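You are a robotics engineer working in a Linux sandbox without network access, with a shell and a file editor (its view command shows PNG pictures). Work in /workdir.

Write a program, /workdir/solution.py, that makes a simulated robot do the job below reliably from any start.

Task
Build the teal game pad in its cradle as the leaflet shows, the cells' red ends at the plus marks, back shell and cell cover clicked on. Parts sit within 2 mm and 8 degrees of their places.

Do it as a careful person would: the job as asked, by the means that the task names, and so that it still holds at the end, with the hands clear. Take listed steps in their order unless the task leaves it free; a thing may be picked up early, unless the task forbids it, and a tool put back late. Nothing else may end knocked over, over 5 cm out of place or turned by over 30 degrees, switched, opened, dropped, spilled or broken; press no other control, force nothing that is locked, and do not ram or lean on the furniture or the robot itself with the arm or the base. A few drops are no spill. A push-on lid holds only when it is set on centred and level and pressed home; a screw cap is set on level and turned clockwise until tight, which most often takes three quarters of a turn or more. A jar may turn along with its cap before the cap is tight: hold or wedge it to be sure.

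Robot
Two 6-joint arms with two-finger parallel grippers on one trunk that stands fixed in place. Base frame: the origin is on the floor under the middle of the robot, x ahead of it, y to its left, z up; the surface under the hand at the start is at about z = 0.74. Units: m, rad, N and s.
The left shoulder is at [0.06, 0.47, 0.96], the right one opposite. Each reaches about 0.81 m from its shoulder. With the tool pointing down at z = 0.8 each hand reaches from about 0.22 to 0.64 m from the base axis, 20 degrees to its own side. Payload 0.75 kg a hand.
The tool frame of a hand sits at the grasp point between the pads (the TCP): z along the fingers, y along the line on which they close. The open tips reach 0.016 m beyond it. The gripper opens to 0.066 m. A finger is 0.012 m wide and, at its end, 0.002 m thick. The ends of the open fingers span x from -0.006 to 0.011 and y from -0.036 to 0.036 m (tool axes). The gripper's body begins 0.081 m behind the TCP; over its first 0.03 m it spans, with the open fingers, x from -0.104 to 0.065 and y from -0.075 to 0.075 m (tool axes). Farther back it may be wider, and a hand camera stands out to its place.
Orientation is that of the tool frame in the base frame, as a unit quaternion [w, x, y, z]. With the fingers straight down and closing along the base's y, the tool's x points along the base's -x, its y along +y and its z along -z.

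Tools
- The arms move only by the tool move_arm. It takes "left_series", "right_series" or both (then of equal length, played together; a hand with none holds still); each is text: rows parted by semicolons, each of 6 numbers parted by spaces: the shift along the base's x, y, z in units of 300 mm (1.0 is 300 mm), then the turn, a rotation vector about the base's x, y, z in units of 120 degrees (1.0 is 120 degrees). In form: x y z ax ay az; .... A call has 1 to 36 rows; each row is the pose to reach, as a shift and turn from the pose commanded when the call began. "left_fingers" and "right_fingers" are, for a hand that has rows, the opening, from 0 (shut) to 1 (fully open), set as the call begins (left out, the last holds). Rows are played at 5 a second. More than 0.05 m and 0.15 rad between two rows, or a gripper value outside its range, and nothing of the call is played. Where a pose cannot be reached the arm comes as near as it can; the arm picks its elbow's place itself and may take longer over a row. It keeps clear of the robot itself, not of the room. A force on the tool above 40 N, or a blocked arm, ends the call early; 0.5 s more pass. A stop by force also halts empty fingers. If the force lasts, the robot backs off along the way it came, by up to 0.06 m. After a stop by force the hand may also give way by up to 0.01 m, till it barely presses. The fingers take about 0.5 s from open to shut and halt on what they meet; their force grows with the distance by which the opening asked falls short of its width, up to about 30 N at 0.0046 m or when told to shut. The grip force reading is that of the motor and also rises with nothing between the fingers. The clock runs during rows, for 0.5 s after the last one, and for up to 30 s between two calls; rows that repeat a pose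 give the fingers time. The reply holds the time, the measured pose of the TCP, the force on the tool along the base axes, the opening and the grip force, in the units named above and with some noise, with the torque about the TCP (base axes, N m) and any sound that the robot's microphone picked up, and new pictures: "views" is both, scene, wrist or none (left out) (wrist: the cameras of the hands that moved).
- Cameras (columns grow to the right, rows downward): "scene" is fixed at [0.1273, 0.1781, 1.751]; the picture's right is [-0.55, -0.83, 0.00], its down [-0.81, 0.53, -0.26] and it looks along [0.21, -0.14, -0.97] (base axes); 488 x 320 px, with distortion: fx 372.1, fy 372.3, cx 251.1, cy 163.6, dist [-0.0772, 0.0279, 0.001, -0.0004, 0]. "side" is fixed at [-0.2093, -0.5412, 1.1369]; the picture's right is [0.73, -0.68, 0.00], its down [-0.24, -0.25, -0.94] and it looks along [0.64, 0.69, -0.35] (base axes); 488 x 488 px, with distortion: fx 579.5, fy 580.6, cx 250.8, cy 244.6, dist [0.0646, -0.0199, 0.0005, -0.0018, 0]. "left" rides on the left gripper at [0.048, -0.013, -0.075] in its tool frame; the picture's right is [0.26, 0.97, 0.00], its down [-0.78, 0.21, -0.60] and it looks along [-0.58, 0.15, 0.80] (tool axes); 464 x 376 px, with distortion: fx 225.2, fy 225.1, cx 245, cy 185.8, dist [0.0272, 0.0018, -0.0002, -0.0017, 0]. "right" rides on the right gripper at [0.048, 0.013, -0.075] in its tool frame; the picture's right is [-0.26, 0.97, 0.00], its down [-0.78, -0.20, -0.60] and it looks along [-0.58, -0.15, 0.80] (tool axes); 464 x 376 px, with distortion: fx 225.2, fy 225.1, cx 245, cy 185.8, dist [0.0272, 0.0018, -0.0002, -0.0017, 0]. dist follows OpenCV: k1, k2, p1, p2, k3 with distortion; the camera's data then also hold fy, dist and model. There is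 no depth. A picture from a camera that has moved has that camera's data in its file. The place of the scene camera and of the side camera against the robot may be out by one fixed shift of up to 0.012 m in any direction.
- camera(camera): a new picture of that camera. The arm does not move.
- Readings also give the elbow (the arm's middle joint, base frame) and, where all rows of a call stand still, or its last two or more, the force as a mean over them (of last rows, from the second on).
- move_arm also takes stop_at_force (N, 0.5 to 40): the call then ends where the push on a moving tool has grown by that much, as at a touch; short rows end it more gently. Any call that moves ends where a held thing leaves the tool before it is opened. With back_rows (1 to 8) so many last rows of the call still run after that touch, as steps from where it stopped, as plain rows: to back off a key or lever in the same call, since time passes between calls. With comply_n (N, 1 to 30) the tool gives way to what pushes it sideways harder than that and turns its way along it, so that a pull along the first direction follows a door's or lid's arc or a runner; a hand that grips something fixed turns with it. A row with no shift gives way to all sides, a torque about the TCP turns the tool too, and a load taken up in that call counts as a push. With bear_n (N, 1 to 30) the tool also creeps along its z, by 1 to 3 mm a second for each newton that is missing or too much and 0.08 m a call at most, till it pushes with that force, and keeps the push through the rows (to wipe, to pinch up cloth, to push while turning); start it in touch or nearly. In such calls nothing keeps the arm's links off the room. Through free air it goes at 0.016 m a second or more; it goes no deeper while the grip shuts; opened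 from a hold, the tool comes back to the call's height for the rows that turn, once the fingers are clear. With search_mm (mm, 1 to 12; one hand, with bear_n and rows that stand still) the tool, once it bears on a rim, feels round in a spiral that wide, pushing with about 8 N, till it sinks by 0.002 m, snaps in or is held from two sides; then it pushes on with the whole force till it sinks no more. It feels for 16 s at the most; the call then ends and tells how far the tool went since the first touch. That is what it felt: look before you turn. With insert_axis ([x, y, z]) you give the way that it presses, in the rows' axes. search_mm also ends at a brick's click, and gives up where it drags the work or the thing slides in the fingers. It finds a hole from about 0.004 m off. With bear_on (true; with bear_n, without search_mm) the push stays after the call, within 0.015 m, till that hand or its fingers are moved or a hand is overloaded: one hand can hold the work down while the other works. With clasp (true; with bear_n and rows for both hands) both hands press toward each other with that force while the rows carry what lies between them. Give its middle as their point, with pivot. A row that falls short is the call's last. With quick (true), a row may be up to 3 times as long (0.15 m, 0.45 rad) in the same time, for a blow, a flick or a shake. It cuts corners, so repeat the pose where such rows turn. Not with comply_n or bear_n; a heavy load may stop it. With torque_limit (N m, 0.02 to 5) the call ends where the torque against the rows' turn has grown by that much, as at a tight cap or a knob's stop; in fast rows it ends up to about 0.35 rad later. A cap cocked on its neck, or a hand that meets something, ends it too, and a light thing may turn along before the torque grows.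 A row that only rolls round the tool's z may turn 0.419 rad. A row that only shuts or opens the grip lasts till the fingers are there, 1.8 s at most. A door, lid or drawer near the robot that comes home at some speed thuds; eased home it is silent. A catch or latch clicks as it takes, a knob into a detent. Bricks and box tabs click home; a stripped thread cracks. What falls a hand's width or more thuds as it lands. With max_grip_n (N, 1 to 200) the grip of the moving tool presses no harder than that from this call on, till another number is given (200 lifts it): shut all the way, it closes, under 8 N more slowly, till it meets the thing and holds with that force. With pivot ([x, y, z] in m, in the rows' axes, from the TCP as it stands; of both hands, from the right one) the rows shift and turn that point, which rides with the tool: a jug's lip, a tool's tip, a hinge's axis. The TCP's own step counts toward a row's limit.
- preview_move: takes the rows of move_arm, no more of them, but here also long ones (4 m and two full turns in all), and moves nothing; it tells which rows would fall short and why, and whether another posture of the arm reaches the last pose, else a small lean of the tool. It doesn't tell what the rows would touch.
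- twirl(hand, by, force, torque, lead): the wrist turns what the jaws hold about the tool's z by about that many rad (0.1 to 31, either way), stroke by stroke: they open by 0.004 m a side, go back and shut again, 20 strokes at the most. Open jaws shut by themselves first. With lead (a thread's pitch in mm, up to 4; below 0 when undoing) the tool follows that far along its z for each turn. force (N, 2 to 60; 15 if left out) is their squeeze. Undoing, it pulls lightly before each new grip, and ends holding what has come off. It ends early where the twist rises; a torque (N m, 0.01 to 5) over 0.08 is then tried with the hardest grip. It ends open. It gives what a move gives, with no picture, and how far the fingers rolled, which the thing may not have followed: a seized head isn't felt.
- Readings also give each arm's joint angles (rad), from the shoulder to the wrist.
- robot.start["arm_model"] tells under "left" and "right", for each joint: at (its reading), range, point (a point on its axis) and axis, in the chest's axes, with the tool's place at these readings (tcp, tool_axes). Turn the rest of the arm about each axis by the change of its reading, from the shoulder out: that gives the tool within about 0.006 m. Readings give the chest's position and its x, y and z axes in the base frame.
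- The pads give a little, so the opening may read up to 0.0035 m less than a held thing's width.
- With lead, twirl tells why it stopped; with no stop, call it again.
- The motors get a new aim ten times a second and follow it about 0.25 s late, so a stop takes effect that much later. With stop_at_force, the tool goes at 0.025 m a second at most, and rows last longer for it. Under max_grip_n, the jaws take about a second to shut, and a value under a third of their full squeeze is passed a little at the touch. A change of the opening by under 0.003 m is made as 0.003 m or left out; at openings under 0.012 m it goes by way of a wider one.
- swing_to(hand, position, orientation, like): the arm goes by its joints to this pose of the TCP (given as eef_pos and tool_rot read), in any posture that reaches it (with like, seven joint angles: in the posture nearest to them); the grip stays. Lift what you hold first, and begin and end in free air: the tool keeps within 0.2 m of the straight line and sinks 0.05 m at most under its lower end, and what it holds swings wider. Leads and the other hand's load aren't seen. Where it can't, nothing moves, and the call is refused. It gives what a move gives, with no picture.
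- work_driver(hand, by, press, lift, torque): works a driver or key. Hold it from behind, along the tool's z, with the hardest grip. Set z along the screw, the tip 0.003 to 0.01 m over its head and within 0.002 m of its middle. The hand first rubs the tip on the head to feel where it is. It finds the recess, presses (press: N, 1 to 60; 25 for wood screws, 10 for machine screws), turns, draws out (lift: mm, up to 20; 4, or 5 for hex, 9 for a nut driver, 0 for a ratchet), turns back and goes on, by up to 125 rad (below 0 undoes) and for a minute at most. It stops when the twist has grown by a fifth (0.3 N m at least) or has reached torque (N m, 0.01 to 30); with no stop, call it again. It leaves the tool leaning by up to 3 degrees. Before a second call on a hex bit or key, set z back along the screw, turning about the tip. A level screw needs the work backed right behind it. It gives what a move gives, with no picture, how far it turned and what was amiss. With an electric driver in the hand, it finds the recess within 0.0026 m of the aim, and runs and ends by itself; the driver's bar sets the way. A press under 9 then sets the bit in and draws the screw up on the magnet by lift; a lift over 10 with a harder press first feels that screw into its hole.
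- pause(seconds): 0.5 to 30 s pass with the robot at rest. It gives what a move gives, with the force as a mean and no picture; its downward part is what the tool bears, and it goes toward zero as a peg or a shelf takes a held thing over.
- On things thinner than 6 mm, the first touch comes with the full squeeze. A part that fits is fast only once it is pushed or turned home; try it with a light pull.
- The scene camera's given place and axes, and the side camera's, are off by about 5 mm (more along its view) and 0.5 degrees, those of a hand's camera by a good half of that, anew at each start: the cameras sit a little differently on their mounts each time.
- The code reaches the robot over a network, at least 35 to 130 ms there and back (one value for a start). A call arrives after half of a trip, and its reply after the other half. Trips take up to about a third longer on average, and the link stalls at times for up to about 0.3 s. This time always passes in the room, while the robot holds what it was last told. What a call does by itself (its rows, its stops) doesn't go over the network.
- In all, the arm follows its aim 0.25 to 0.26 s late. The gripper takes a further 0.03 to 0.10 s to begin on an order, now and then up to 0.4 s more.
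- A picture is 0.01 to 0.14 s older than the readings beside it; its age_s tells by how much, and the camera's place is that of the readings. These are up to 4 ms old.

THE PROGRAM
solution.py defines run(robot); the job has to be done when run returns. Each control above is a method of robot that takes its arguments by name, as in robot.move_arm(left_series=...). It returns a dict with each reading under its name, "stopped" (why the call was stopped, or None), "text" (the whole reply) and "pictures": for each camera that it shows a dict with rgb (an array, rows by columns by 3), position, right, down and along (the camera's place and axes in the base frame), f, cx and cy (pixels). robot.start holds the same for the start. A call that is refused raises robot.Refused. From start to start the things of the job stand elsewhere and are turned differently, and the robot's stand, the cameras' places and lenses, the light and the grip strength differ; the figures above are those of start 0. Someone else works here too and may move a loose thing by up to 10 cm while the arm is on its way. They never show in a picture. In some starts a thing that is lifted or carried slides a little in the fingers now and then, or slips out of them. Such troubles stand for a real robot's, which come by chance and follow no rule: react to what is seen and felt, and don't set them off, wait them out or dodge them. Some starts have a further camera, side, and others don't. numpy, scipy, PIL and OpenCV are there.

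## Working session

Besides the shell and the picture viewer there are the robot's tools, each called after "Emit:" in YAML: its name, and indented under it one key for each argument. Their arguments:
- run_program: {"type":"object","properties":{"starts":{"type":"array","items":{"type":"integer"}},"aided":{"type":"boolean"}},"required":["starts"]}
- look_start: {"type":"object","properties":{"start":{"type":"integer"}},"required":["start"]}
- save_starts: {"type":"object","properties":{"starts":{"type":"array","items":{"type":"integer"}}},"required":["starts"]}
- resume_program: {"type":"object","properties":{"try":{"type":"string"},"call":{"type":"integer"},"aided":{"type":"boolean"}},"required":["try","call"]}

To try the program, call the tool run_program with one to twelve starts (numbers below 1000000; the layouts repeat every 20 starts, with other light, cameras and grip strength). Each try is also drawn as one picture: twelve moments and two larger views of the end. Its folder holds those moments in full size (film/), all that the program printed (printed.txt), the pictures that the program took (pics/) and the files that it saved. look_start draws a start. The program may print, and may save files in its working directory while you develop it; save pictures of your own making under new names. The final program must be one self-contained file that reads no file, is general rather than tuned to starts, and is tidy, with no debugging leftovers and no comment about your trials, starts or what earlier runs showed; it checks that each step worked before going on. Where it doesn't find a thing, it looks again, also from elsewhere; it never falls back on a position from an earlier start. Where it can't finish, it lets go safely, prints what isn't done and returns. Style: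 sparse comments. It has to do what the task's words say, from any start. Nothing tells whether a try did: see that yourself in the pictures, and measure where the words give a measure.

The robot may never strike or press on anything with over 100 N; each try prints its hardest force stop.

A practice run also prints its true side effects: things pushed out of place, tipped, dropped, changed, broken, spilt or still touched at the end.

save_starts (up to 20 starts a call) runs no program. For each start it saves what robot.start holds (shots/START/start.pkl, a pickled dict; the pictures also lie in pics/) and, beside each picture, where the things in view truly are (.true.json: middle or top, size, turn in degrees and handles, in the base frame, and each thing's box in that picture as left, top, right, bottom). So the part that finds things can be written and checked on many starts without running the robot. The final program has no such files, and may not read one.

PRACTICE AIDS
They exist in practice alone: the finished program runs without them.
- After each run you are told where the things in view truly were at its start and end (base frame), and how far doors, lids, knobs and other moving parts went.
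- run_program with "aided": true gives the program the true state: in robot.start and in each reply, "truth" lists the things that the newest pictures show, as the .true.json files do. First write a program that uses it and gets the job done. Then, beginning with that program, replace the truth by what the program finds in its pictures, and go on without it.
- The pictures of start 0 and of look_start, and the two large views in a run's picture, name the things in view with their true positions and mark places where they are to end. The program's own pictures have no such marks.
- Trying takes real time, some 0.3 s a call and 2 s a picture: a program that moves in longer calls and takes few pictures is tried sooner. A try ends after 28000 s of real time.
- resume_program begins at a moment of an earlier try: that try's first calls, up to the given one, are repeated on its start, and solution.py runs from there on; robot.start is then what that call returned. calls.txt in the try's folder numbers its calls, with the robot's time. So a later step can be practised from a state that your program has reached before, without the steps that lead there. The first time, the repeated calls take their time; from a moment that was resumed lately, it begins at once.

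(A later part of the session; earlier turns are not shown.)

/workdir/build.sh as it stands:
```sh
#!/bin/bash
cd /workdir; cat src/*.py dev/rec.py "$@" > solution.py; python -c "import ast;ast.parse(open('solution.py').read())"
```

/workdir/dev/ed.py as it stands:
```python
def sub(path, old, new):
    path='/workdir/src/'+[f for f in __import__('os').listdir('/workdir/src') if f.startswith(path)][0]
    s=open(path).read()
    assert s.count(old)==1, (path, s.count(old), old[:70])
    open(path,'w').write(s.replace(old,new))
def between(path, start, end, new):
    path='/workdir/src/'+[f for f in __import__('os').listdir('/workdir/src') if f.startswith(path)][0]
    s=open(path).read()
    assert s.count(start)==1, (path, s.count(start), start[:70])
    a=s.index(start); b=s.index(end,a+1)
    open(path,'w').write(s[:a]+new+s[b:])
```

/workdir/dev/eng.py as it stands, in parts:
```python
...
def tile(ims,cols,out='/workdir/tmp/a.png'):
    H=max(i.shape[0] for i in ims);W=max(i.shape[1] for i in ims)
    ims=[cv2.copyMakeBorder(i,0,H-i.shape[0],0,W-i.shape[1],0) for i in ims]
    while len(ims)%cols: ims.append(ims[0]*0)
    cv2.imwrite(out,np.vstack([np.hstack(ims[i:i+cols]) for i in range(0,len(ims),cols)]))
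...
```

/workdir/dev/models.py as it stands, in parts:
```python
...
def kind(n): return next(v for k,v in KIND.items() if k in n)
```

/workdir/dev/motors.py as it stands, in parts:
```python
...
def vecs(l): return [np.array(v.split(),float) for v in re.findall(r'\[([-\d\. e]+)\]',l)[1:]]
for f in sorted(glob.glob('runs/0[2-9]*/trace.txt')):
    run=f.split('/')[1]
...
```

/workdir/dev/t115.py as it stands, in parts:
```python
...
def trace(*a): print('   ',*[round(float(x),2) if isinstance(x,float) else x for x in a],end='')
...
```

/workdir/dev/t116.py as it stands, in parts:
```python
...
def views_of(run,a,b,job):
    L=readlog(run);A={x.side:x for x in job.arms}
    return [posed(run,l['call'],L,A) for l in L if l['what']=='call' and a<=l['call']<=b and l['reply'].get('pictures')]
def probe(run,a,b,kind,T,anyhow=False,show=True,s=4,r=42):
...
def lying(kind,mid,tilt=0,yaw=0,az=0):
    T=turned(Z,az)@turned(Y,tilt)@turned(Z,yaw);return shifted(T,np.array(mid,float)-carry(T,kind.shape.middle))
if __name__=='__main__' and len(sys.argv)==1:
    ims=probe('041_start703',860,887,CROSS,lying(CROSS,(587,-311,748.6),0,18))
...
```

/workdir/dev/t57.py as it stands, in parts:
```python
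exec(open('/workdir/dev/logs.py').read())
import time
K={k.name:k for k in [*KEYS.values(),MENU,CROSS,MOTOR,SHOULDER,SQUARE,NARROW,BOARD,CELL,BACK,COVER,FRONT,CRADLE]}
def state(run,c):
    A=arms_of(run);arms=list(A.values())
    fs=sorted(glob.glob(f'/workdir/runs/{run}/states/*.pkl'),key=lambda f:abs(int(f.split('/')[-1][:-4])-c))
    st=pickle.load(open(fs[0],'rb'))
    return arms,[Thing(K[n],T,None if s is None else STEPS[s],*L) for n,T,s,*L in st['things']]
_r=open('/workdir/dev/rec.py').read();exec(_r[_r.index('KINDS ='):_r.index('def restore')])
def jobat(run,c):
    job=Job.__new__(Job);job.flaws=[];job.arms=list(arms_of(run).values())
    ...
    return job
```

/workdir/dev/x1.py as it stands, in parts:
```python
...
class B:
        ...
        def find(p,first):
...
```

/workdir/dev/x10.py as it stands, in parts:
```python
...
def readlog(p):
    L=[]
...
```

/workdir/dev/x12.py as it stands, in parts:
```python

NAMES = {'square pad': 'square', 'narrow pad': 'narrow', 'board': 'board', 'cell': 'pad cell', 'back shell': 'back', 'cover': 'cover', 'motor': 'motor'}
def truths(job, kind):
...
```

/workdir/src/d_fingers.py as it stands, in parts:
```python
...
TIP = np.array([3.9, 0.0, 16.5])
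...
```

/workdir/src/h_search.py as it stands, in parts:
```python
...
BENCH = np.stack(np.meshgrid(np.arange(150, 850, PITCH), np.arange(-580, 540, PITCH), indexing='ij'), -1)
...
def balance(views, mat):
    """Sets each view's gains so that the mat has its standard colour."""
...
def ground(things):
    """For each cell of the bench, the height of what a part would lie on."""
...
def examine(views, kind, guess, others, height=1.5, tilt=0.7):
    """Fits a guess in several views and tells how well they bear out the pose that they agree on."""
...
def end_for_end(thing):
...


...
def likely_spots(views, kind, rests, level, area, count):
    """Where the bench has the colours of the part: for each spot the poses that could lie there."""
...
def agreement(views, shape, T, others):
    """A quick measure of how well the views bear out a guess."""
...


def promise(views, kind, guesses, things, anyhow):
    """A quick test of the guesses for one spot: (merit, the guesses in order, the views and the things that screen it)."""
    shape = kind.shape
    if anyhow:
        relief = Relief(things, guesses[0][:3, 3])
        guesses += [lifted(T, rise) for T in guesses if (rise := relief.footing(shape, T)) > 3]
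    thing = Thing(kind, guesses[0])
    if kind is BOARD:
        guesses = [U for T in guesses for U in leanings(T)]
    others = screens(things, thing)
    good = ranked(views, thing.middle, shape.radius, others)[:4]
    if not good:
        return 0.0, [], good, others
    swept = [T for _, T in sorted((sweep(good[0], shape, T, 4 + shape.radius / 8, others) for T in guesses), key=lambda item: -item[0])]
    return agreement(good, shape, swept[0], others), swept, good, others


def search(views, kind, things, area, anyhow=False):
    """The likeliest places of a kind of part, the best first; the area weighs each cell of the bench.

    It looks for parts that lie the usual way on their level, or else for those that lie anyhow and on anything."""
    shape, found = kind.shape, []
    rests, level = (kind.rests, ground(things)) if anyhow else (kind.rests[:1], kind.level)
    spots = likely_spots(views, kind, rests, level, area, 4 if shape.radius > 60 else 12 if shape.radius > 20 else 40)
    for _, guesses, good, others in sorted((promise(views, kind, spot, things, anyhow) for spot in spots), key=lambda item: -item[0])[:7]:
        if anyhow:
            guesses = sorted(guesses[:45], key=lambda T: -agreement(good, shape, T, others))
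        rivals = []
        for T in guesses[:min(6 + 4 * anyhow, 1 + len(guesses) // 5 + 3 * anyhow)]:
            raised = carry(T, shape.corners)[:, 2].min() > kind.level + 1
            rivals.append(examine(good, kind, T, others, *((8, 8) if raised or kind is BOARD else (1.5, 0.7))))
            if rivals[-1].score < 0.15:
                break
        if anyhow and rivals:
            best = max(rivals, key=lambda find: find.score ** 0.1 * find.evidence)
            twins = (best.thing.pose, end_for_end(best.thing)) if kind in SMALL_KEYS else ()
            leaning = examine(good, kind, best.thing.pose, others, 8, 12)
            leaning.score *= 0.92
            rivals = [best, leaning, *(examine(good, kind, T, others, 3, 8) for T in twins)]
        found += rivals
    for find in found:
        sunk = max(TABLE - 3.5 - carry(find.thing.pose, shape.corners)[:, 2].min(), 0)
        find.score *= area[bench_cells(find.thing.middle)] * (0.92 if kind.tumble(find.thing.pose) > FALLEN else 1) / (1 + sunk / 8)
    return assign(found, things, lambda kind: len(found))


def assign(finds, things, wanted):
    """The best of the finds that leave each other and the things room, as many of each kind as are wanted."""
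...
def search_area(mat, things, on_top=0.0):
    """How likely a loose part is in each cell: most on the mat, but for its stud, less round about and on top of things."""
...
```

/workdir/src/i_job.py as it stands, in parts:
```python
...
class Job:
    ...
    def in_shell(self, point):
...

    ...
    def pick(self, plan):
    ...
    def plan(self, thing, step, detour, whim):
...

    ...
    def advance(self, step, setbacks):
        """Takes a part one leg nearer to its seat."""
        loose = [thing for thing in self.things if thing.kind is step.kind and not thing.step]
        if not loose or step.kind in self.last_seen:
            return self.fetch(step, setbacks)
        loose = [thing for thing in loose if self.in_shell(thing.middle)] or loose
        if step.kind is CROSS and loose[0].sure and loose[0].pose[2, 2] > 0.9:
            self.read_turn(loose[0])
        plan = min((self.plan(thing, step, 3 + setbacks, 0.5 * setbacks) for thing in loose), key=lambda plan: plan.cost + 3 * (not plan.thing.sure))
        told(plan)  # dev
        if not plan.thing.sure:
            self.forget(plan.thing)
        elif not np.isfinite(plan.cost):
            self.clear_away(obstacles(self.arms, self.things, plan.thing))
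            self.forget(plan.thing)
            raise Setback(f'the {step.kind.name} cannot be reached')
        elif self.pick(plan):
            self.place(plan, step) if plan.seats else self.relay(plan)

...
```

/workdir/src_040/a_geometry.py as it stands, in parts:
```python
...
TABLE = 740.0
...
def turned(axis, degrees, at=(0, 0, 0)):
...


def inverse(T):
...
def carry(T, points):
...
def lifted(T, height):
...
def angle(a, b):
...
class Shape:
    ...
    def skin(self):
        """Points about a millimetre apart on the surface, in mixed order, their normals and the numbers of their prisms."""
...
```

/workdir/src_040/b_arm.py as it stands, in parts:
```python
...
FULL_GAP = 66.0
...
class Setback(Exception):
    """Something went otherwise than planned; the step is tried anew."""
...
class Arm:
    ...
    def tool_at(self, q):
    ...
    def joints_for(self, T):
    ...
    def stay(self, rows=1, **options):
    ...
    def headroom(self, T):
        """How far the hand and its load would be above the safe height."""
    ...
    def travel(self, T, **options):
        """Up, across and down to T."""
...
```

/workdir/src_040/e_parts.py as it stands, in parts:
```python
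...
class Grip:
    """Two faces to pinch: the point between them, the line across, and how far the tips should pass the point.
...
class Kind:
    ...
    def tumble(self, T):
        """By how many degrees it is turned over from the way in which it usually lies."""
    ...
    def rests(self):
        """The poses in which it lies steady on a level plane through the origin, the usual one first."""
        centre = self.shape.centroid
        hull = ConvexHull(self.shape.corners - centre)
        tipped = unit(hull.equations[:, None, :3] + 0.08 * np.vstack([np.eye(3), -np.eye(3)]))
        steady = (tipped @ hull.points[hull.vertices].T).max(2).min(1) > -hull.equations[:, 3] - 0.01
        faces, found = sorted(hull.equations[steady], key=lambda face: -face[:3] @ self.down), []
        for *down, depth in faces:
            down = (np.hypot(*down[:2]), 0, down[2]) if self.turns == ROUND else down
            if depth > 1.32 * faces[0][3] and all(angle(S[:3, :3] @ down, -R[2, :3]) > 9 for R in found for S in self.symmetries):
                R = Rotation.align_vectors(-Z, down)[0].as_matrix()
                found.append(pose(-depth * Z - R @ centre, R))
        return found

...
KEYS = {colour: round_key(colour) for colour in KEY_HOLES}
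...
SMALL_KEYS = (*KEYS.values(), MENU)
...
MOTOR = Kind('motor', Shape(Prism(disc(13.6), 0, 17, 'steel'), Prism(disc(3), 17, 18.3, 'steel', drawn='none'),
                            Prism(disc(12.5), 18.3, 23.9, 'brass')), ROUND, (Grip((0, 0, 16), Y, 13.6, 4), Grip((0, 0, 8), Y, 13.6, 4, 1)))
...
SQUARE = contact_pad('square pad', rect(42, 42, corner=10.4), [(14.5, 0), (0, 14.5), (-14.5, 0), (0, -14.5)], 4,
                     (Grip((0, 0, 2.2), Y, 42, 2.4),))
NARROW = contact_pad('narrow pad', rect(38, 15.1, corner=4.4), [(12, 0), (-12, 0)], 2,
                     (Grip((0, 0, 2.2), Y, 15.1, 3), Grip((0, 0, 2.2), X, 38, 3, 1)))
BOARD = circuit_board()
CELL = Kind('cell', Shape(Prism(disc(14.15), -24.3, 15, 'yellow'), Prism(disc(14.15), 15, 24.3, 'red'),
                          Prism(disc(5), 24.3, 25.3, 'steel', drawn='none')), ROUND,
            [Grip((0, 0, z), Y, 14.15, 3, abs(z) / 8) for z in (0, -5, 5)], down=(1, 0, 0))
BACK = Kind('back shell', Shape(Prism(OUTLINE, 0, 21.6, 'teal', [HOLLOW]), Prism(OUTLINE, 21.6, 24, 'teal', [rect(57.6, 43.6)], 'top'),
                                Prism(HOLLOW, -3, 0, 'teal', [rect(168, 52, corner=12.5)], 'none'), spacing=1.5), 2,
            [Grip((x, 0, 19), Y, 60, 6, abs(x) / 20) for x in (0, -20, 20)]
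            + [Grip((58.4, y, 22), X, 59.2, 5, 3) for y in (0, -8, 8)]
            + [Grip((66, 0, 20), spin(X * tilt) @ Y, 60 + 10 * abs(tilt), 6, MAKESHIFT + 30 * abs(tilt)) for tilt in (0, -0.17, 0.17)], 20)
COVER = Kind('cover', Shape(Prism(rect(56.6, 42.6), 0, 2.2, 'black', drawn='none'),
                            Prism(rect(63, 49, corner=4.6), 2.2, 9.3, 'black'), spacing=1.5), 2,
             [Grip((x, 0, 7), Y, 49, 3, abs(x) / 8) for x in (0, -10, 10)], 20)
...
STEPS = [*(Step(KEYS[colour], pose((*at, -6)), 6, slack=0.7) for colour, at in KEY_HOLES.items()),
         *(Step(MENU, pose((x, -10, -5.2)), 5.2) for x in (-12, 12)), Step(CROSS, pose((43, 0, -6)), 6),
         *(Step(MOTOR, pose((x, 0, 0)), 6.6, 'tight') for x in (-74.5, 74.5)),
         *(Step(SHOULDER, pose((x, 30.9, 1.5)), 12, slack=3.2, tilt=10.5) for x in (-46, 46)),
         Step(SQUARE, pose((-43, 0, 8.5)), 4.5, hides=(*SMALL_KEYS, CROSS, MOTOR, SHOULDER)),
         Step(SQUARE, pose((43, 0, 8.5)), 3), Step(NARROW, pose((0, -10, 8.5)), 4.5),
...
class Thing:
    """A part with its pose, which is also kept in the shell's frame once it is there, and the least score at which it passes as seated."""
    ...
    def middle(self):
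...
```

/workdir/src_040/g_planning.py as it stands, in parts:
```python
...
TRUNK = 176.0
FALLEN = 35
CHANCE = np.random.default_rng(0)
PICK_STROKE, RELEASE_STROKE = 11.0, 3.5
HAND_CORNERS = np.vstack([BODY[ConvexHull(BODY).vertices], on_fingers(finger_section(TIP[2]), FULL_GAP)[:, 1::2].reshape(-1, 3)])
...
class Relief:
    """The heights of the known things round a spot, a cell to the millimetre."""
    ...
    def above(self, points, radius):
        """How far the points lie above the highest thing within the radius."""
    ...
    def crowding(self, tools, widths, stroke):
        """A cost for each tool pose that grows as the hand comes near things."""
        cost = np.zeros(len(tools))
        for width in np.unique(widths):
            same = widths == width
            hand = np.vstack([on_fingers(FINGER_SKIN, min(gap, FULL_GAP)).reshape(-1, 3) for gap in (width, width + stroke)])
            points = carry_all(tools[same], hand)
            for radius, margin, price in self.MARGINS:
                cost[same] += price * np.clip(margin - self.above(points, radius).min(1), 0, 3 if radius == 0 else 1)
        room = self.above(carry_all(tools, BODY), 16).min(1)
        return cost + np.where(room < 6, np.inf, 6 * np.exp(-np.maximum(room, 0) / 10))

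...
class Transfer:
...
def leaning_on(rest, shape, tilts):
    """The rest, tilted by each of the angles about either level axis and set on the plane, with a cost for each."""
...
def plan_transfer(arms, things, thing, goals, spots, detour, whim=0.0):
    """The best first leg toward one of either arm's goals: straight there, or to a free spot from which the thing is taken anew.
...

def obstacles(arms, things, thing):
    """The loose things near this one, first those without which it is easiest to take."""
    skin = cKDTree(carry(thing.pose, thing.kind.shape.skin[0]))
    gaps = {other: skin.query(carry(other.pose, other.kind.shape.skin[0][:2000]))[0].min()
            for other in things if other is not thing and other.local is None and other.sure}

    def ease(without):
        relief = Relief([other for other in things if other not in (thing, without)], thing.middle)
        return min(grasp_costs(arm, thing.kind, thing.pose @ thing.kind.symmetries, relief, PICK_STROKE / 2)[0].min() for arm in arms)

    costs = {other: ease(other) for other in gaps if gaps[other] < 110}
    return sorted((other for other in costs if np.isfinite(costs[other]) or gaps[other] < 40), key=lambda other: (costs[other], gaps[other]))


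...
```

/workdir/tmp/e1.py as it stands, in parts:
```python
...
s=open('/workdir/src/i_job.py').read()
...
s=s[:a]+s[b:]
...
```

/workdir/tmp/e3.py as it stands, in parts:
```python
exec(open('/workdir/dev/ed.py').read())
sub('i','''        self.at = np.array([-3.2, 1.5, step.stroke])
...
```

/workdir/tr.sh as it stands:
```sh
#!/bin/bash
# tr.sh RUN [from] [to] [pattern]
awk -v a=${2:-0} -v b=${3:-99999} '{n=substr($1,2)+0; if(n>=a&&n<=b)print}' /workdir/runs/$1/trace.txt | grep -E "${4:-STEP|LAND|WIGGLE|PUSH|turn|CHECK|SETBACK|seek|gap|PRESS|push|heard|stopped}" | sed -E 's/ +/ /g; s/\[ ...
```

View /workdir/sheet.png

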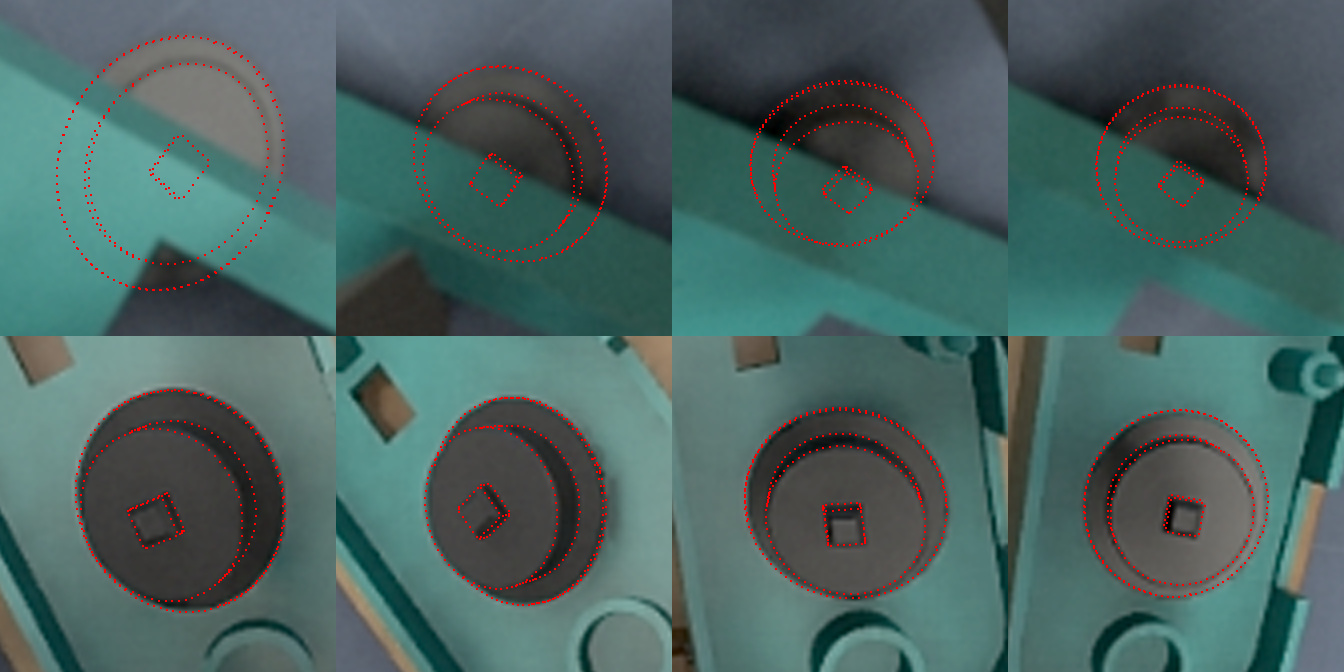

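```bash
cd /workdir; cat > dev/t117.py <<'E'
import sys;sys.argv.append('x')
exec(open('/workdir/dev/t116.py').read())
ims=[]
ims+=probe('041_start703',1080,1089,MOTOR,lying(MOTOR,(493,22,766),121,0,-61),True,s=3,r=36)
ims+=probe('041_start703',1162,1171,KEYS['white'],lying(KEYS['white'],(442,-387,747),100,0,-133),True,s=3,r=36)
ims+=probe('041_start709',166,175,MOTOR,lying(MOTOR,(339,181,747),90,0,-29),True,s=3,r=36)
ims+=probe('041_start703',56,65,NARROW,lying(NARROW,(465,-7,762),90,90,-45),True,s=3,r=36)
tile(ims,8,'/workdir/sheet.png')
E
python dev/t117.py | grep -v colour; for r in "703 1080 1100" "703 1162 1200" "709 166 196" "703 56 86"; do set -- $r; ./tr.sh 041_start$1 $2 $3 seek; done
```

```text
041_start703 examine at truth 0.51 [493.56  26.49 768.76] 121 sup [0.65, 0.55, 0.63] paint [0.71, 0.8, 0.71]
  anyhow False spot rank 18 of 32 dist [8] promise [0.] rank 30 ['0.24@[372. -53. 750.] t0', '0.22@[392. -65. 752.] t0']
  anyhow True spot rank 13 of 40 dist [13] promise [0.36] rank 11 ['0.49@[375. -58. 755.] t89', '0.30@[483.  36. 769.] t95']
041_start703 examine at truth 0.18 [ 446.5  -386.46  745.74] 94 sup [0.21, 0.28, 0.2, 0.26] paint [0.96, 0.79, 0.89, 0.86]
  anyhow False spot rank 0 of 34 dist [2] promise [0.48] rank 0 ['0.30@[ 448. -386.  746.] t0', '0.11@[ 536. -521.  747.] t0']
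  anyhow True spot rank 0 of 40 dist [2] promise [0.52] rank 0 ['0.39@[ 447. -386.  747.] t81', '0.22@[ 412. -251.  752.] t107']
041_start709 examine at truth 0.04 [333.62 183.06 752.28] 98 sup [0.33, 0.39] paint [0.02, 0.0]
  anyhow False spot rank 7 of 38 dist [13] promise [0.26] rank 7 ['0.13@[427.  53. 751.] t0']
  anyhow True spot rank 18 of 40 dist [13] promise [0.73] rank 0 ['0.52@[341. 182. 746.] t90', '0.32@[423. 229. 748.] t90']
041_start703 examine at truth 0.54 [466.7   -1.72 762.24] 96 sup [0.95, 0.73, 0.88, 0.91] paint [0.92, 0.84, 0.8, 0.85]
  anyhow False spot rank 1 of 6 dist [2] promise [0.27] rank 1 ['0.18@[467.  -2. 755.] t0', '0.05@[ 381. -151.  756.] t0']
  anyhow True spot rank 0 of 12 dist [2] promise [0.3] rank 2 ['0.35@[490. 156. 760.] t169', '0.30@[494. 132. 765.] t168']
[1088] seek motor 60 0.25@[472.6 35.1 768.9] up0.11 0.16@[514.8 -7.6 752.] up1.00
[1096] seek motor 170 0.30@[482. 36. 771.4] up0.03 0.30@[469.9 34.1 775.3] up-0.02
[1169] seek white key 60 0.37@[447.1 -386.2 747.3] up-0.21
[1175] seek white key 170 0.39@[423.3 -206.5 750.] up0.41
[1193] seek white key 999 0.39@[447.6 -386.3 747.4] up-0.22
[1196] seek white key 60 0.34@[446.8 -386.3 747.8] up-0.16
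[173] seek motor 60 0.12@[381.5 69.6 746.9] up0.00 0.12@[391.9 171.7 766.1] up0.06
[179] seek motor 170 0.26@[309.4 1.3 748.4] up1.00 0.21@[492.6 221.8 746.8] up0.00
[196] seek motor 999 0.24@[617.8 94.7 749.2] up-0.08 0.23@[671. 335.4 746.4] up-0.00
[63] seek narrow pad 60 0.21@[4.668e+02 -6.000e-01 7.551e+02] up1.00
[69] seek narrow pad 170 0.32@[495.7 136. 762.9] up-0.98
[86] seek narrow pad 999 0.24@[711.8 -153.1 749.4] up-0.99
```

View /workdir/sheet.png

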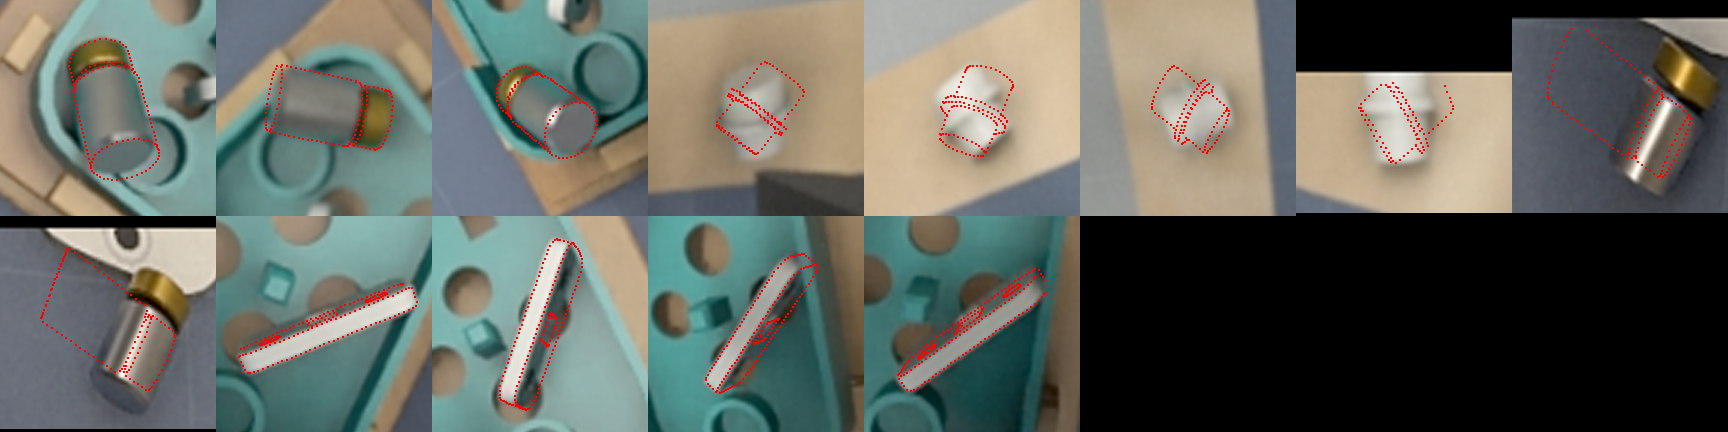

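```bash
cd /workdir; python - <<'E'
exec(open('dev/ed.py').read())
sub('h','''    thing = Thing(kind, guesses[0])
    if kind is BOARD:''','''    thing = Thing(kind, max(guesses, key=lambda T: carry(T, shape.middle)[2]))
    if kind is BOARD:''')
between('h','def search(views, kind, things, area, anyhow=False):','    for find in found:','''def refined(views, kind, finds, others):
    """The best of the finds at one spot, given that the part may lean on something or lie end for end."""
    def merit(find):
        return find.score ** 0.5 * find.evidence

    best = max(finds, key=merit)
    twins = [best.thing.pose] + [end_for_end(best.thing)] * (kind in (*SMALL_KEYS, SQUARE, NARROW))
    level = [examine(views, kind, T, others, 3, 8) for T in twins * (kind in SMALL_KEYS)]
    leaning = [examine(views, kind, examine(views, kind, T, others, 8, 15).thing.pose, others, 8, 15) for T in twins]
    return max([best, *level, *leaning], key=lambda find: merit(find) * (0.88 if any(find is other for other in leaning) else 1))


def search(views, kind, things, area, anyhow=False):
    """The likeliest places of a kind of part, the best first; the area weighs each cell of the bench.

    It looks for parts that lie the usual way on their level, or else for those that lie anyhow and on anything."""
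    shape, found = kind.shape, []
    rests, level = (kind.rests, ground(things)) if anyhow else (kind.rests[:1], kind.level)
    spots = likely_spots(views, kind, rests, level, area, 4 if shape.radius > 60 else 12 if shape.radius > 20 else 40 + 20 * anyhow)
    promises = sorted((promise(views, kind, spot, things, anyhow) for spot in spots), key=lambda item: -item[0])
    for _, guesses, good, others in promises[:7 + 5 * anyhow]:
        if anyhow:
            guesses = sorted(guesses[:45], key=lambda T: -agreement(good, shape, T, others))
        rivals = []
        for T in guesses[:min(6 + 4 * anyhow, 1 + len(guesses) // 5 + 3 * anyhow)]:
            raised = carry(T, shape.corners)[:, 2].min() > kind.level + 1
            rivals.append(examine(good, kind, T, others, *((8, 8) if raised or kind is BOARD else (1.5, 0.7))))
            if rivals[-1].score < 0.15:
                break
        found += [refined(good, kind, rivals, others)] if anyhow and rivals else rivals
''')
sub('e','''depth > 1.32 * faces[0][3] and''','''depth > min(1.32 * faces[0][3], -8) and''')
sub('g','''        """A cost for each tool pose that grows as the hand comes near things."""
''','''        """A cost for each tool pose that grows as the hand comes near things."""
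        if len(tools) > BATCH:
            return np.concatenate([self.crowding(tools[k:k + BATCH], widths[k:k + BATCH], stroke) for k in range(0, len(tools), BATCH)])
''')
sub('g','''FALLEN = 35
''','''FALLEN = 35
BATCH = 2000
''')
sub('g','''    costs = {other: ease(other) for other in gaps if gaps[other] < 110}
''','''    costs = {other: ease(other) for other in gaps if gaps[other] < 110} if np.isinf(ease(None)) else {}
''')
sub('g','''def obstacles(arms, things, thing):''','''def covered(thing, things):
    """Whether another loose thing lies on this one."""
    relief = Relief([other for other in things if other is not thing and other.local is None], thing.middle)
    return (relief.above(carry(thing.pose, thing.kind.shape.skin[0][:600]), 0) < -2).mean() > 0.03


def obstacles(arms, things, thing):''')
sub('i','''        loose = [thing for thing in loose if self.in_shell(thing.middle)] or loose
''','''        loose = [thing for thing in loose if not covered(thing, self.things)] or loose
        loose = [thing for thing in loose if self.in_shell(thing.middle)] or loose
''')
E
cat > dev/t118.py <<'E'
import sys;sys.argv.append('x')
exec(open('/workdir/dev/t116.py').read())
import re
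from multiprocessing import Pool
cases=[]
for run in sorted(glob.glob('/workdir/runs/041_*')):
    if '705' in run: continue
    lines=open(run+'/trace.txt').read().split('\n');drop=None
    for l in lines:
        m=re.match(r'\[(\d+)\] DROP (.*?) [\d.]+ \[(.*?)\]',l)
        if m: drop=(int(m[1]),m[2],np.array(m[3].split(),float));seeks=[]
        m=re.match(r'\[(\d+)\] seek .*? (60|170|999)( .*)?$',l)
        if m and drop:
            seeks.append((int(m[1]),int(m[2]),(m[3] or '')[:38]))
            if len(seeks)==1: cases.append((run.split('/')[-1],drop,seeks))
def one(case):
    run,(c,name,at),seeks=case;kind=K[name];job=jobat(run,c+2)
    for a in job.arms:
        if a.load: job.things.remove(a.load)
    L=readlog(run);tr=[(np.round(np.array(t['centre'])*1000).astype(int).tolist(),t['tilt']) for l in L if l['what']=='call' and seeks[0][0]-2<=l['call']<=seeks[0][0] for t in l['reply'].get('truth') or [] if 'centre' in t and {'square pad':'square','narrow pad':'narrow'}.get(name,name.split()[0]) in t['name'] and np.linalg.norm(np.array(t['centre'][:2])*1000-at[:2])<100][-1:]
    out=f'{run[-3:]} {c} {name} truth {tr} old {seeks[0][2]}'
    for end,radius,_ in seeks[:2]:
        views=views_of(run,seeks[0][0]-2,end,job)
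        for v in views:
            pass
        balance(views,job.mat);t0=time.time()
        area=search_area(job.mat,[t for t in job.things if t.local is None],0.9)*(np.linalg.norm(BENCH-at[:2],axis=2)<radius)
        finds=assign([f for ah in(False,True) for f in search(views,kind,job.things,area,ah)],job.things,needed)
        out+=f' | {radius} '+' '.join(f'{f.score:.2f}@{f.thing.middle.round().astype(int)} t{kind.tumble(f.thing.pose):.0f}' for f in finds[:1])+f' {time.time()-t0:.0f}s'
        if finds and finds[0].score>0.43: break
    return out
if __name__=='__main__':
    print([ (k.name,[round(k.tumble(r)) for r in k.rests]) for k in K.values() if k.grips])
    with Pool(2) as p:
        for o in p.imap(one,cases): print(re.sub(' +',' ',o),flush=True)
E
time OMP_NUM_THREADS=1 python dev/t118.py
```

```text
[('pink key', [0, 71, 106, 180]), ('orange key', [0, 71, 106, 180]), ('purple key', [0, 71, 106, 180]), ('white key', [0, 71, 106, 180]), ('menu key', [0, 72, 101, 101, 180]), ('cross key', [0, 180]), ('motor', [0, 90, 180]), ('shoulder key', [0, 90, 90, 132, 180]), ('square pad', [0, 180]), ('narrow pad', [0, 90, 180]), ('board', [0]), ('cell', [0]), ('back shell', [0, 180]), ('cover', [0, 180])]
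701 56 narrow pad truth [([464, -6, 767], 34)] old 0.52@[465.8 -9. 766.2] up0.97 | 60 0.69@[466 -9 768] t34 4s
701 100 square pad truth [([523, 198, 756], 0)] old 0.61@[534.8 191.2 758.3] up1.00 | 60 0.61@[535 191 758] t1 3s
701 150 square pad truth [([471, -45, 757], 0)] old 0.89@[473.3 -49. 757.4] up1.00 | 60 0.90@[473 -49 757] t0 1s
701 220 cover truth [] old 0.00@[405. 120.4 743. ] up1.00 | 60 0.00@[405 121 743] t1 2s | 170 0.66@[405 120 743] t1 7s
701 266 cross key truth [([534, -72, 749], 161)] old 0.47@[535.9 -75.9 747.2] up-0.97 | 60 0.51@[536 -76 747] t165 1s
702 56 square pad truth [([461, 238, 756], 0)] old 0.73@[491. 247.7 756.3] up-0.92 0.14 | 60 0.86@[490 248 757] t21 6s
702 108 square pad truth [([474, 101, 768], 10)] old 0.84@[473.3 101.4 767.3] up0.98 | 60 0.91@[473 102 768] t11 1s
702 151 narrow pad truth [([456, 187, 756], 0)] old 0.76@[454.4 186.5 755.6] up1.00 | 60 0.79@[455 187 755] t6 1s
702 221 pink key truth [([293, 132, 747], 0)] old 0.80@[291.7 132.1 747.3] up1.00 | 60 0.80@[292 132 747] t0 2s
702 293 shoulder key truth [] old 0.65@[354.2 -38.4 745.6] up1.00 0.08@ | 60 0.68@[354 -38 746] t1 6s
702 322 back shell truth [] old 0.81@[603.8 4.7 753.9] up1.00 | 60 0.80@[604 5 753] t1 2s
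702 378 board truth [] old 0.71@[462.7 33.7 773.1] up1.00 | 60 0.71@[463 33 773] t5 7s
702 420 motor truth [] old 0.64@[314.8 -83.9 751.1] up1.00 0.13@ | 60 0.64@[315 -84 751] t0 3s
702 462 orange key truth [] old 0.18@[502.1 29.4 775.6] up0.25 | 60 0.23@[506 47 752] t80 9s | 170 0.61@[404 114 747] t106 16s
702 517 cover truth [] old 0.69@[337. 272.8 743.5] up1.00 | 60 0.69@[337 273 744] t1 1s
703 54 narrow pad truth [([462, -8, 762], 90)] old 0.21@[ 4.668e+02 -6.000e-01 7.551e+0 | 60 0.66@[468 -3 762] t100 3s
703 755 square pad truth [([380, -15, 742], 0)] old 0.74@[384.8 -9.9 741.7] up1.00 | 60 0.74@[385 -10 742] t1 1s
703 796 square pad truth [([490, 117, 756], 0)] old 0.85@[494.5 123.9 755. ] up1.00 | 60 0.85@[494 124 755] t0 1s
703 835 back shell truth [] old 0.82@[587.8 -71.6 753.6] up1.00 | 60 0.82@[588 -72 754] t1 2s
703 993 board truth [([384, -192, 746], 0)] old 0.63@[ 390.4 -186.7 745.7] up1.00 | 60 0.63@[ 390 -187 746] t1 7s
703 1020 shoulder key truth [([295, -310, 748], 0)] old 0.47@[ 303.7 -305.4 746.9] up1.00 0. | 60 0.47@[ 304 -305 747] t0 3s
703 1049 cover truth [] old 0.56@[408.2 31. 743.5] up1.00 | 60 0.56@[408 31 743] t1 2s
703 1078 motor truth [([489, 19, 766], 121)] old 0.25@[472.6 35.1 768.9] up0.11 0.16@ | 60 0.36@[470 35 775] t88 3s | 170 0.32@[482 35 769] t95 8s
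703 1160 white key truth [([438, -391, 747], 106)] old 0.37@[ 447.1 -386.2 747.3] up-0.21 | 60 0.37@[ 447 -386 747] t102 7s | 170 0.39@[ 448 -386 748] t101 16s
707 57 square pad truth [([467, 192, 756], 0)] old 0.73@[489.3 175.1 753.6] up0.94 0.05@ | 60 0.79@[489 175 754] t20 3s
707 90 square pad truth [([501, 137, 753], 15)] old 0.63@[492.8 143. 753.3] up0.97 | 60 0.68@[493 143 753] t15 1s
709 56 narrow pad truth [([417, 237, 756], 0)] old 0.80@[418.8 238.6 755.5] up1.00 | 60 0.80@[419 239 756] t0 2s
709 84 square pad truth [([430, 138, 768], 32)] old 0.53@[433.4 140.8 767.3] up-0.89 0.23 | 60 0.89@[433 140 768] t31 1s
709 131 square pad truth [([435, 78, 771], 39)] old 0.74@[438.8 80. 771.5] up0.78 0.28@ | 60 0.80@[439 80 772] t39 1s
709 164 motor truth [([337, 180, 747], 90)] old 0.12@[381.5 69.6 746.9] up0.00 0.12@ | 60 0.25@[394 171 760] t85 3s | 170 0.53@[340 182 744] t92 8s
709 237 cross key truth [([425, 52, 763], 17)] old | 60 0.68@[429 55 762] t15 2s
709 376 cover truth [] old 0.68@[257.9 228.4 742.5] up1.00 | 60 0.68@[258 228 742] t1 1s
709 404 board truth [([420, 98, 776], 12)] old 0.77@[424. 99.2 775.2] up0.98 | 60 0.77@[424 100 775] t12 5s
709 460 shoulder key truth [([416, 148, 761], 90)] old 0.65@[420.4 150. 760.8] up0.10 | 60 0.66@[419 150 761] t84 4s
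709 542 menu key truth [([338, -15, 745], 101)] old 0.54@[343.3 -13.8 744.3] up-0.12 0.44 | 60 0.54@[343 -14 744] t97 6s
709 598 back shell truth [] old 0.74@[429.7 97.1 777.5] up1.00 | 60 0.74@[430 97 777] t0 2s
real	1m28.755s
user	2m52.912s
sys	0m0.760s
```

```bash
cd /workdir; python - <<'E'
exec(open('dev/ed.py').read())
between('h','def refined(views, kind, finds, others):','def search(','''def refined(views, kind, finds, others):
    """The best of the finds at one spot, given that the part may lean on something or lie end for end."""
    best = max(finds, key=lambda find: find.score ** 0.3 * find.evidence)
    twins = [best.thing.pose] + [end_for_end(best.thing)] * (kind in (*SMALL_KEYS, SQUARE, NARROW))
    level = [examine(views, kind, T, others, 3, 8) for T in twins * (kind in SMALL_KEYS)]
    leaning = [examine(views, kind, examine(views, kind, T, others, 8, 15).thing.pose, others, 8, 15) for T in twins]
    for find in leaning:
        find.score *= 0.9
    return max([best, *level, *leaning], key=lambda find: find.score * find.evidence)


''')
E
cat > dev/t119.py <<'E'
exec(open('/workdir/dev/t57.py').read())
import resource
job=jobat('041_start701',47)
for name,rest_i,at in [('narrow pad',2,(420,100)),('narrow pad',1,(420,100)),('cross key',1,(420,100)),('square pad',1,(420,100)),('cover',1,(420,100))]:
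    kind=K[name];step=next(s for s in STEPS if s.kind is kind);th=next(t for t in job.things if t.kind is kind);keep=th.pose
    for yaw in (0,50):
      th.pose=turned(Z,yaw,(*at,TABLE))@kind.rests[rest_i]
      for leg in range(4):
        t0=time.time()
        for whim in (0,1):
            p=job.plan(th,step,3,whim)
            if np.isfinite(p.cost): break
        new=p.put@inverse(p.grasp)
        print(name,yaw,'tumble %.0f'%kind.tumble(th.pose),'whim',whim,'cost %.1f'%p.cost,p.arm.side,'seat' if p.seats else 'relay','lean %.0f %.0f'%(angle(p.pick[:3,2],-Z),angle(p.put[:3,2],-Z)),'w',p.width,'-> %.0f'%kind.tumble(new),carry(p.grasp,TIP),'%.0fs'%(time.time()-t0),resource.getrusage(0).ru_maxrss//1024,'MB')
        if p.seats or not np.isfinite(p.cost): break
        r=min(kind.rests,key=lambda r:abs(kind.tumble(r)-kind.tumble(new)));best=max((turned(Z,y,(*new[:2,3],TABLE))@r@S for y in range(0,360,5) for S in kind.symmetries),key=lambda U:np.trace(U[:3,:3].T@new[:3,:3]))
        th.pose=best
    th.pose=keep
E
python dev/t119.py
```

```text
narrow pad 0 tumble 180 whim 0 cost 39.3 left relay lean 18 52 w 38.0 -> 110 [0.   0.09 2.49] 7s 227 MB
narrow pad 0 tumble 90 whim 0 cost 16.2 left seat lean 48 42 w 38.0 -> 0 [ 0.    2.01 -0.03] 5s 228 MB
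narrow pad 50 tumble 180 whim 0 cost 40.9 left relay lean 18 52 w 38.0 -> 110 [0.   0.09 2.49] 7s 236 MB
narrow pad 50 tumble 90 whim 0 cost 16.2 left seat lean 48 42 w 38.0 -> 0 [ 0.    2.01 -0.03] 5s 236 MB
narrow pad 0 tumble 90 whim 0 cost 15.9 left seat lean 48 42 w 38.0 -> 0 [ 0.    2.01 -0.03] 5s 236 MB
narrow pad 50 tumble 90 whim 0 cost 22.6 left relay lean 24 46 w 38.0 -> 20 [ 0.   -0.27  2.08] 5s 236 MB
narrow pad 50 tumble 0 whim 0 cost 6.1 right seat lean 12 12 w 15.1 -> 0 [-0.06  0.    1.91] 0s 236 MB
cross key 0 tumble 180 whim 1 cost inf left relay lean 180 0 w 25.6 -> 0 [ 0.   0.  10.2] 30s 358 MB
cross key 50 tumble 180 whim 1 cost inf left relay lean 180 0 w 25.6 -> 0 [ 0.   0.  10.2] 30s 358 MB
square pad 0 tumble 180 whim 1 cost inf left relay lean 180 10 w 42 -> 10 [ 0.   0.  -0.2] 5s 358 MB
square pad 50 tumble 180 whim 1 cost inf left relay lean 180 10 w 42 -> 10 [ 0.   0.  -0.2] 5s 358 MB
cover 0 tumble 180 whim 1 cost inf left relay lean 180 0 w 49 -> 0 [0. 0. 4.] 15s 358 MB
cover 50 tumble 180 whim 1 cost inf left relay lean 180 0 w 49 -> 0 [0. 0. 4.] 8s 358 MB
```

```bash
cd /workdir; python - <<'E'
exec(open('dev/ed.py').read())
between('g','def leaning_on(rest, shape, tilts):','def plan_transfer(','''def leaning_on(rest, shape, tilts):
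    """The tilted poses on the plane from which the shape falls back into the rest, with a cost for each."""
    def tilted(axis, tilt):
        T = turned(axis, tilt) @ rest
        return lifted(T, -carry(T, shape.corners)[:, 2].min())

    safe = [(axis, tilt) for tilt in tilts for axis in (X, Y)[:1 + bool(tilt)]
            if carry(tilted(axis, 1.2 * tilt) - tilted(axis, tilt), shape.centroid)[2] > -0.02]
    return [tilted(*lean) for lean in safe], np.array([(tilt / 9) ** 2 for _, tilt in safe])


''')
E
grep -n "def carry" -A3 src/a_geometry.py | head; sed -i "s/,('cross key',1,(420,100)),('square pad',1,(420,100)),('cover',1,(420,100))/,('pink key',3,(420,100)),('menu key',4,(420,100)),('shoulder key',4,(420,100)),('motor',2,(420,100))/; s/for yaw in (0,50)/for yaw in (50,)/" dev/t119.py; python dev/t119.py; python - <<'E'
exec(open('/workdir/dev/t57.py').read())
for k in K.values():
    if k.grips and len(k.rests)>2: print(k.name,[(round(k.tumble(r)),len(leaning_on(r,k.shape,(0,-10,10,-20,20))[0])) for r in k.rests])
E
```

```text
48:def carry(T, points):
49-    return np.asarray(points, float) @ T[:3, :3].T + T[:3, 3]
50-
51-
52:def carry_all(poses, points):
53-    return points @ np.swapaxes(poses[:, :3, :3], 1, 2) + poses[:, None, :3, 3]
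54-
55-
narrow pad 50 tumble 180 whim 1 cost inf left relay lean 180 10 w 15.1 -> 10 [ 0.   0.  -0.8] 14s 229 MB
narrow pad 50 tumble 90 whim 0 cost 22.6 left relay lean 24 46 w 38.0 -> 20 [ 0.   -0.27  2.08] 5s 229 MB
narrow pad 50 tumble 0 whim 0 cost 6.1 right seat lean 12 12 w 15.1 -> 0 [-0.06  0.    1.91] 0s 229 MB
pink key 50 tumble 180 whim 0 cost 26.6 left relay lean 30 34 w 15.1 -> 116 [ 1.5  0.  10.6] 13s 236 MB
pink key 50 tumble 106 whim 0 cost 19.9 left relay lean 34 52 w 15.1 -> 20 [2.85 0.   7.07] 6s 236 MB
pink key 50 tumble 0 whim 0 cost 3.2 left seat lean 6 6 w 10.9 -> 0 [-0.22  0.    9.91] 1s 236 MB
menu key 50 tumble 180 whim 0 cost 33.9 left relay lean 24 45 w 14.1 -> 111 [0.   0.85 8.92] 17s 320 MB
menu key 50 tumble 101 whim 0 cost 20.3 left relay lean 41 50 w 10.05 -> 10 [2.6 0.  5.5] 10s 320 MB
menu key 50 tumble 0 whim 0 cost 5.1 left seat lean 12 12 w 7.35 -> 0 [-0.25  0.   10.03] 0s 320 MB
shoulder key 50 tumble 180 whim 0 cost 35.7 left relay lean 18 52 w 31.7 -> 110 [ 0.    2.27 11.38] 23s 335 MB
shoulder key 50 tumble 90 whim 0 cost 18.4 left relay lean 30 50 w 31.7 -> 10 [0.   3.02 8.12] 11s 336 MB
shoulder key 50 tumble 0 whim 0 cost 5.7 left seat lean 6 12 w 31.7 -> 10 [ 0.    3.34 10.65] 0s 336 MB
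motor 50 tumble 180 whim 0 cost 21.1 left relay lean 36 44 w 13.6 -> 100 [ 2.35  0.   19.24] 11s 336 MB
motor 50 tumble 90 whim 0 cost 10.9 left relay lean 36 44 w 13.6 -> 10 [ 2.27  0.   14.35] 6s 336 MB
motor 50 tumble 0 whim 0 cost 0.5 left seat lean 6 6 w 13.6 -> 0 [-0.42  0.   12.02] 1s 336 MB
pink key [(0, 9), (71, 8), (106, 9), (180, 9)]
orange key [(0, 9), (71, 8), (106, 9), (180, 9)]
purple key [(0, 9), (71, 8), (106, 9), (180, 9)]
white key [(0, 9), (71, 8), (106, 9), (180, 9)]
menu key [(0, 9), (72, 7), (101, 9), (101, 9), (180, 9)]
motor [(0, 9), (90, 9), (180, 9)]
shoulder key [(0, 9), (90, 9), (90, 8), (132, 9), (180, 8)]
narrow pad [(0, 9), (90, 7), (180, 9)]
```

```bash
cd /workdir; python - <<'E'
exec(open('dev/ed.py').read())
sub('e','''Grip((0, 0, 2.2), X, 38, 3, 1)))''','''Grip((0, 0, 2.2), X, 38, 3, 1), Grip((0, 0, 0.3), X, 38, 1, 6)))''')
E
sed -i "s/,('pink key',3,(420,100)),('menu key',4,(420,100)),('shoulder key',4,(420,100)),('motor',2,(420,100))//" dev/t119.py; python dev/t119.py
cat > dev/x13.py <<'E'

NAMES = {'square pad': 'square', 'narrow pad': 'narrow', 'board': 'board', 'cell': 'pad cell', 'back shell': 'back', 'cover': 'cover', 'motor': 'motor'}
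def truths(job, kind):
    word = NAMES.get(kind.name, kind.name.split()[0])
    return [([round(1000 * x) for x in t['centre']], t.get('tilt'), t.get('yaw')) for a in job.arms if a is job.busy for t in a.reply.get('truth') or [] if word in t['name'] and 'centre' in t]
def skip_steps():
    n = int(os.getcwd().split('_start')[-1].split('_')[0]); rng = np.random.default_rng(n)
    chance = {SQUARE: 0.55, NARROW: 0.5, BACK: 0.5, COVER: 0.5, CELL: 0.35, BOARD: 0.3}
    drops = {s for s in STEPS if rng.random() < chance.get(s.kind, 0.17)}
    seek, place0, open0 = Job.seek, Job.place, Job.open_steps
    Job.open_steps = lambda self: open0(self) if time.time() - _T0 < 6000 else []
    def seek2(self, kind, setbacks):
        t = seek(self, kind, setbacks)
        trace('FOUND', kind.name, t.middle, 'tumble', kind.tumble(t.pose), 'truth', truths(self, kind))
        return t
    def place(self, plan, step):
        if step not in drops: return place0(self, plan, step)
        drops.remove(step)
        arm, thing = plan.arm, plan.thing
        goal = lifted(inverse(self.front.pose) @ plan.put @ inverse(plan.grasp), -step.slack)
        hover = lifted(self.front.pose @ goal, step.stroke + 22) @ inverse(arm.hold)
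        u = float(np.clip(rng.uniform(0, 1.1), 0, 1))
        T = hover if u == 1 else arm.tool_at((1 - u) * arm.q + u * arm.joints_for(hover))
        arm.travel(T if u == 1 else lifted(T, max(-arm.headroom(T), 0)))
        trace('DROP', thing.kind.name, u, carry(arm.tool @ arm.hold, thing.kind.shape.middle))
        arm.stay(4, opening=min(self.width + 3, FULL_GAP)); arm.stay(2, opening=0)
        raise Setback('dropped on purpose')
    Job.seek, Job.place = seek2, place
E
rm -rf src_041; cp -r src src_041; ./build.sh dev/x13.py
```

```text
narrow pad 50 tumble 180 whim 1 cost inf left relay lean 180 10 w 15.1 -> 10 [ 0.   0.  -0.8] 22s 274 MB
narrow pad 50 tumble 90 whim 0 cost 22.6 left relay lean 24 46 w 38.0 -> 20 [ 0.   -0.27  2.08] 7s 277 MB
narrow pad 50 tumble 0 whim 0 cost 6.1 right seat lean 12 12 w 15.1 -> 0 [-0.06  0.    1.91] 0s 277 MB
```

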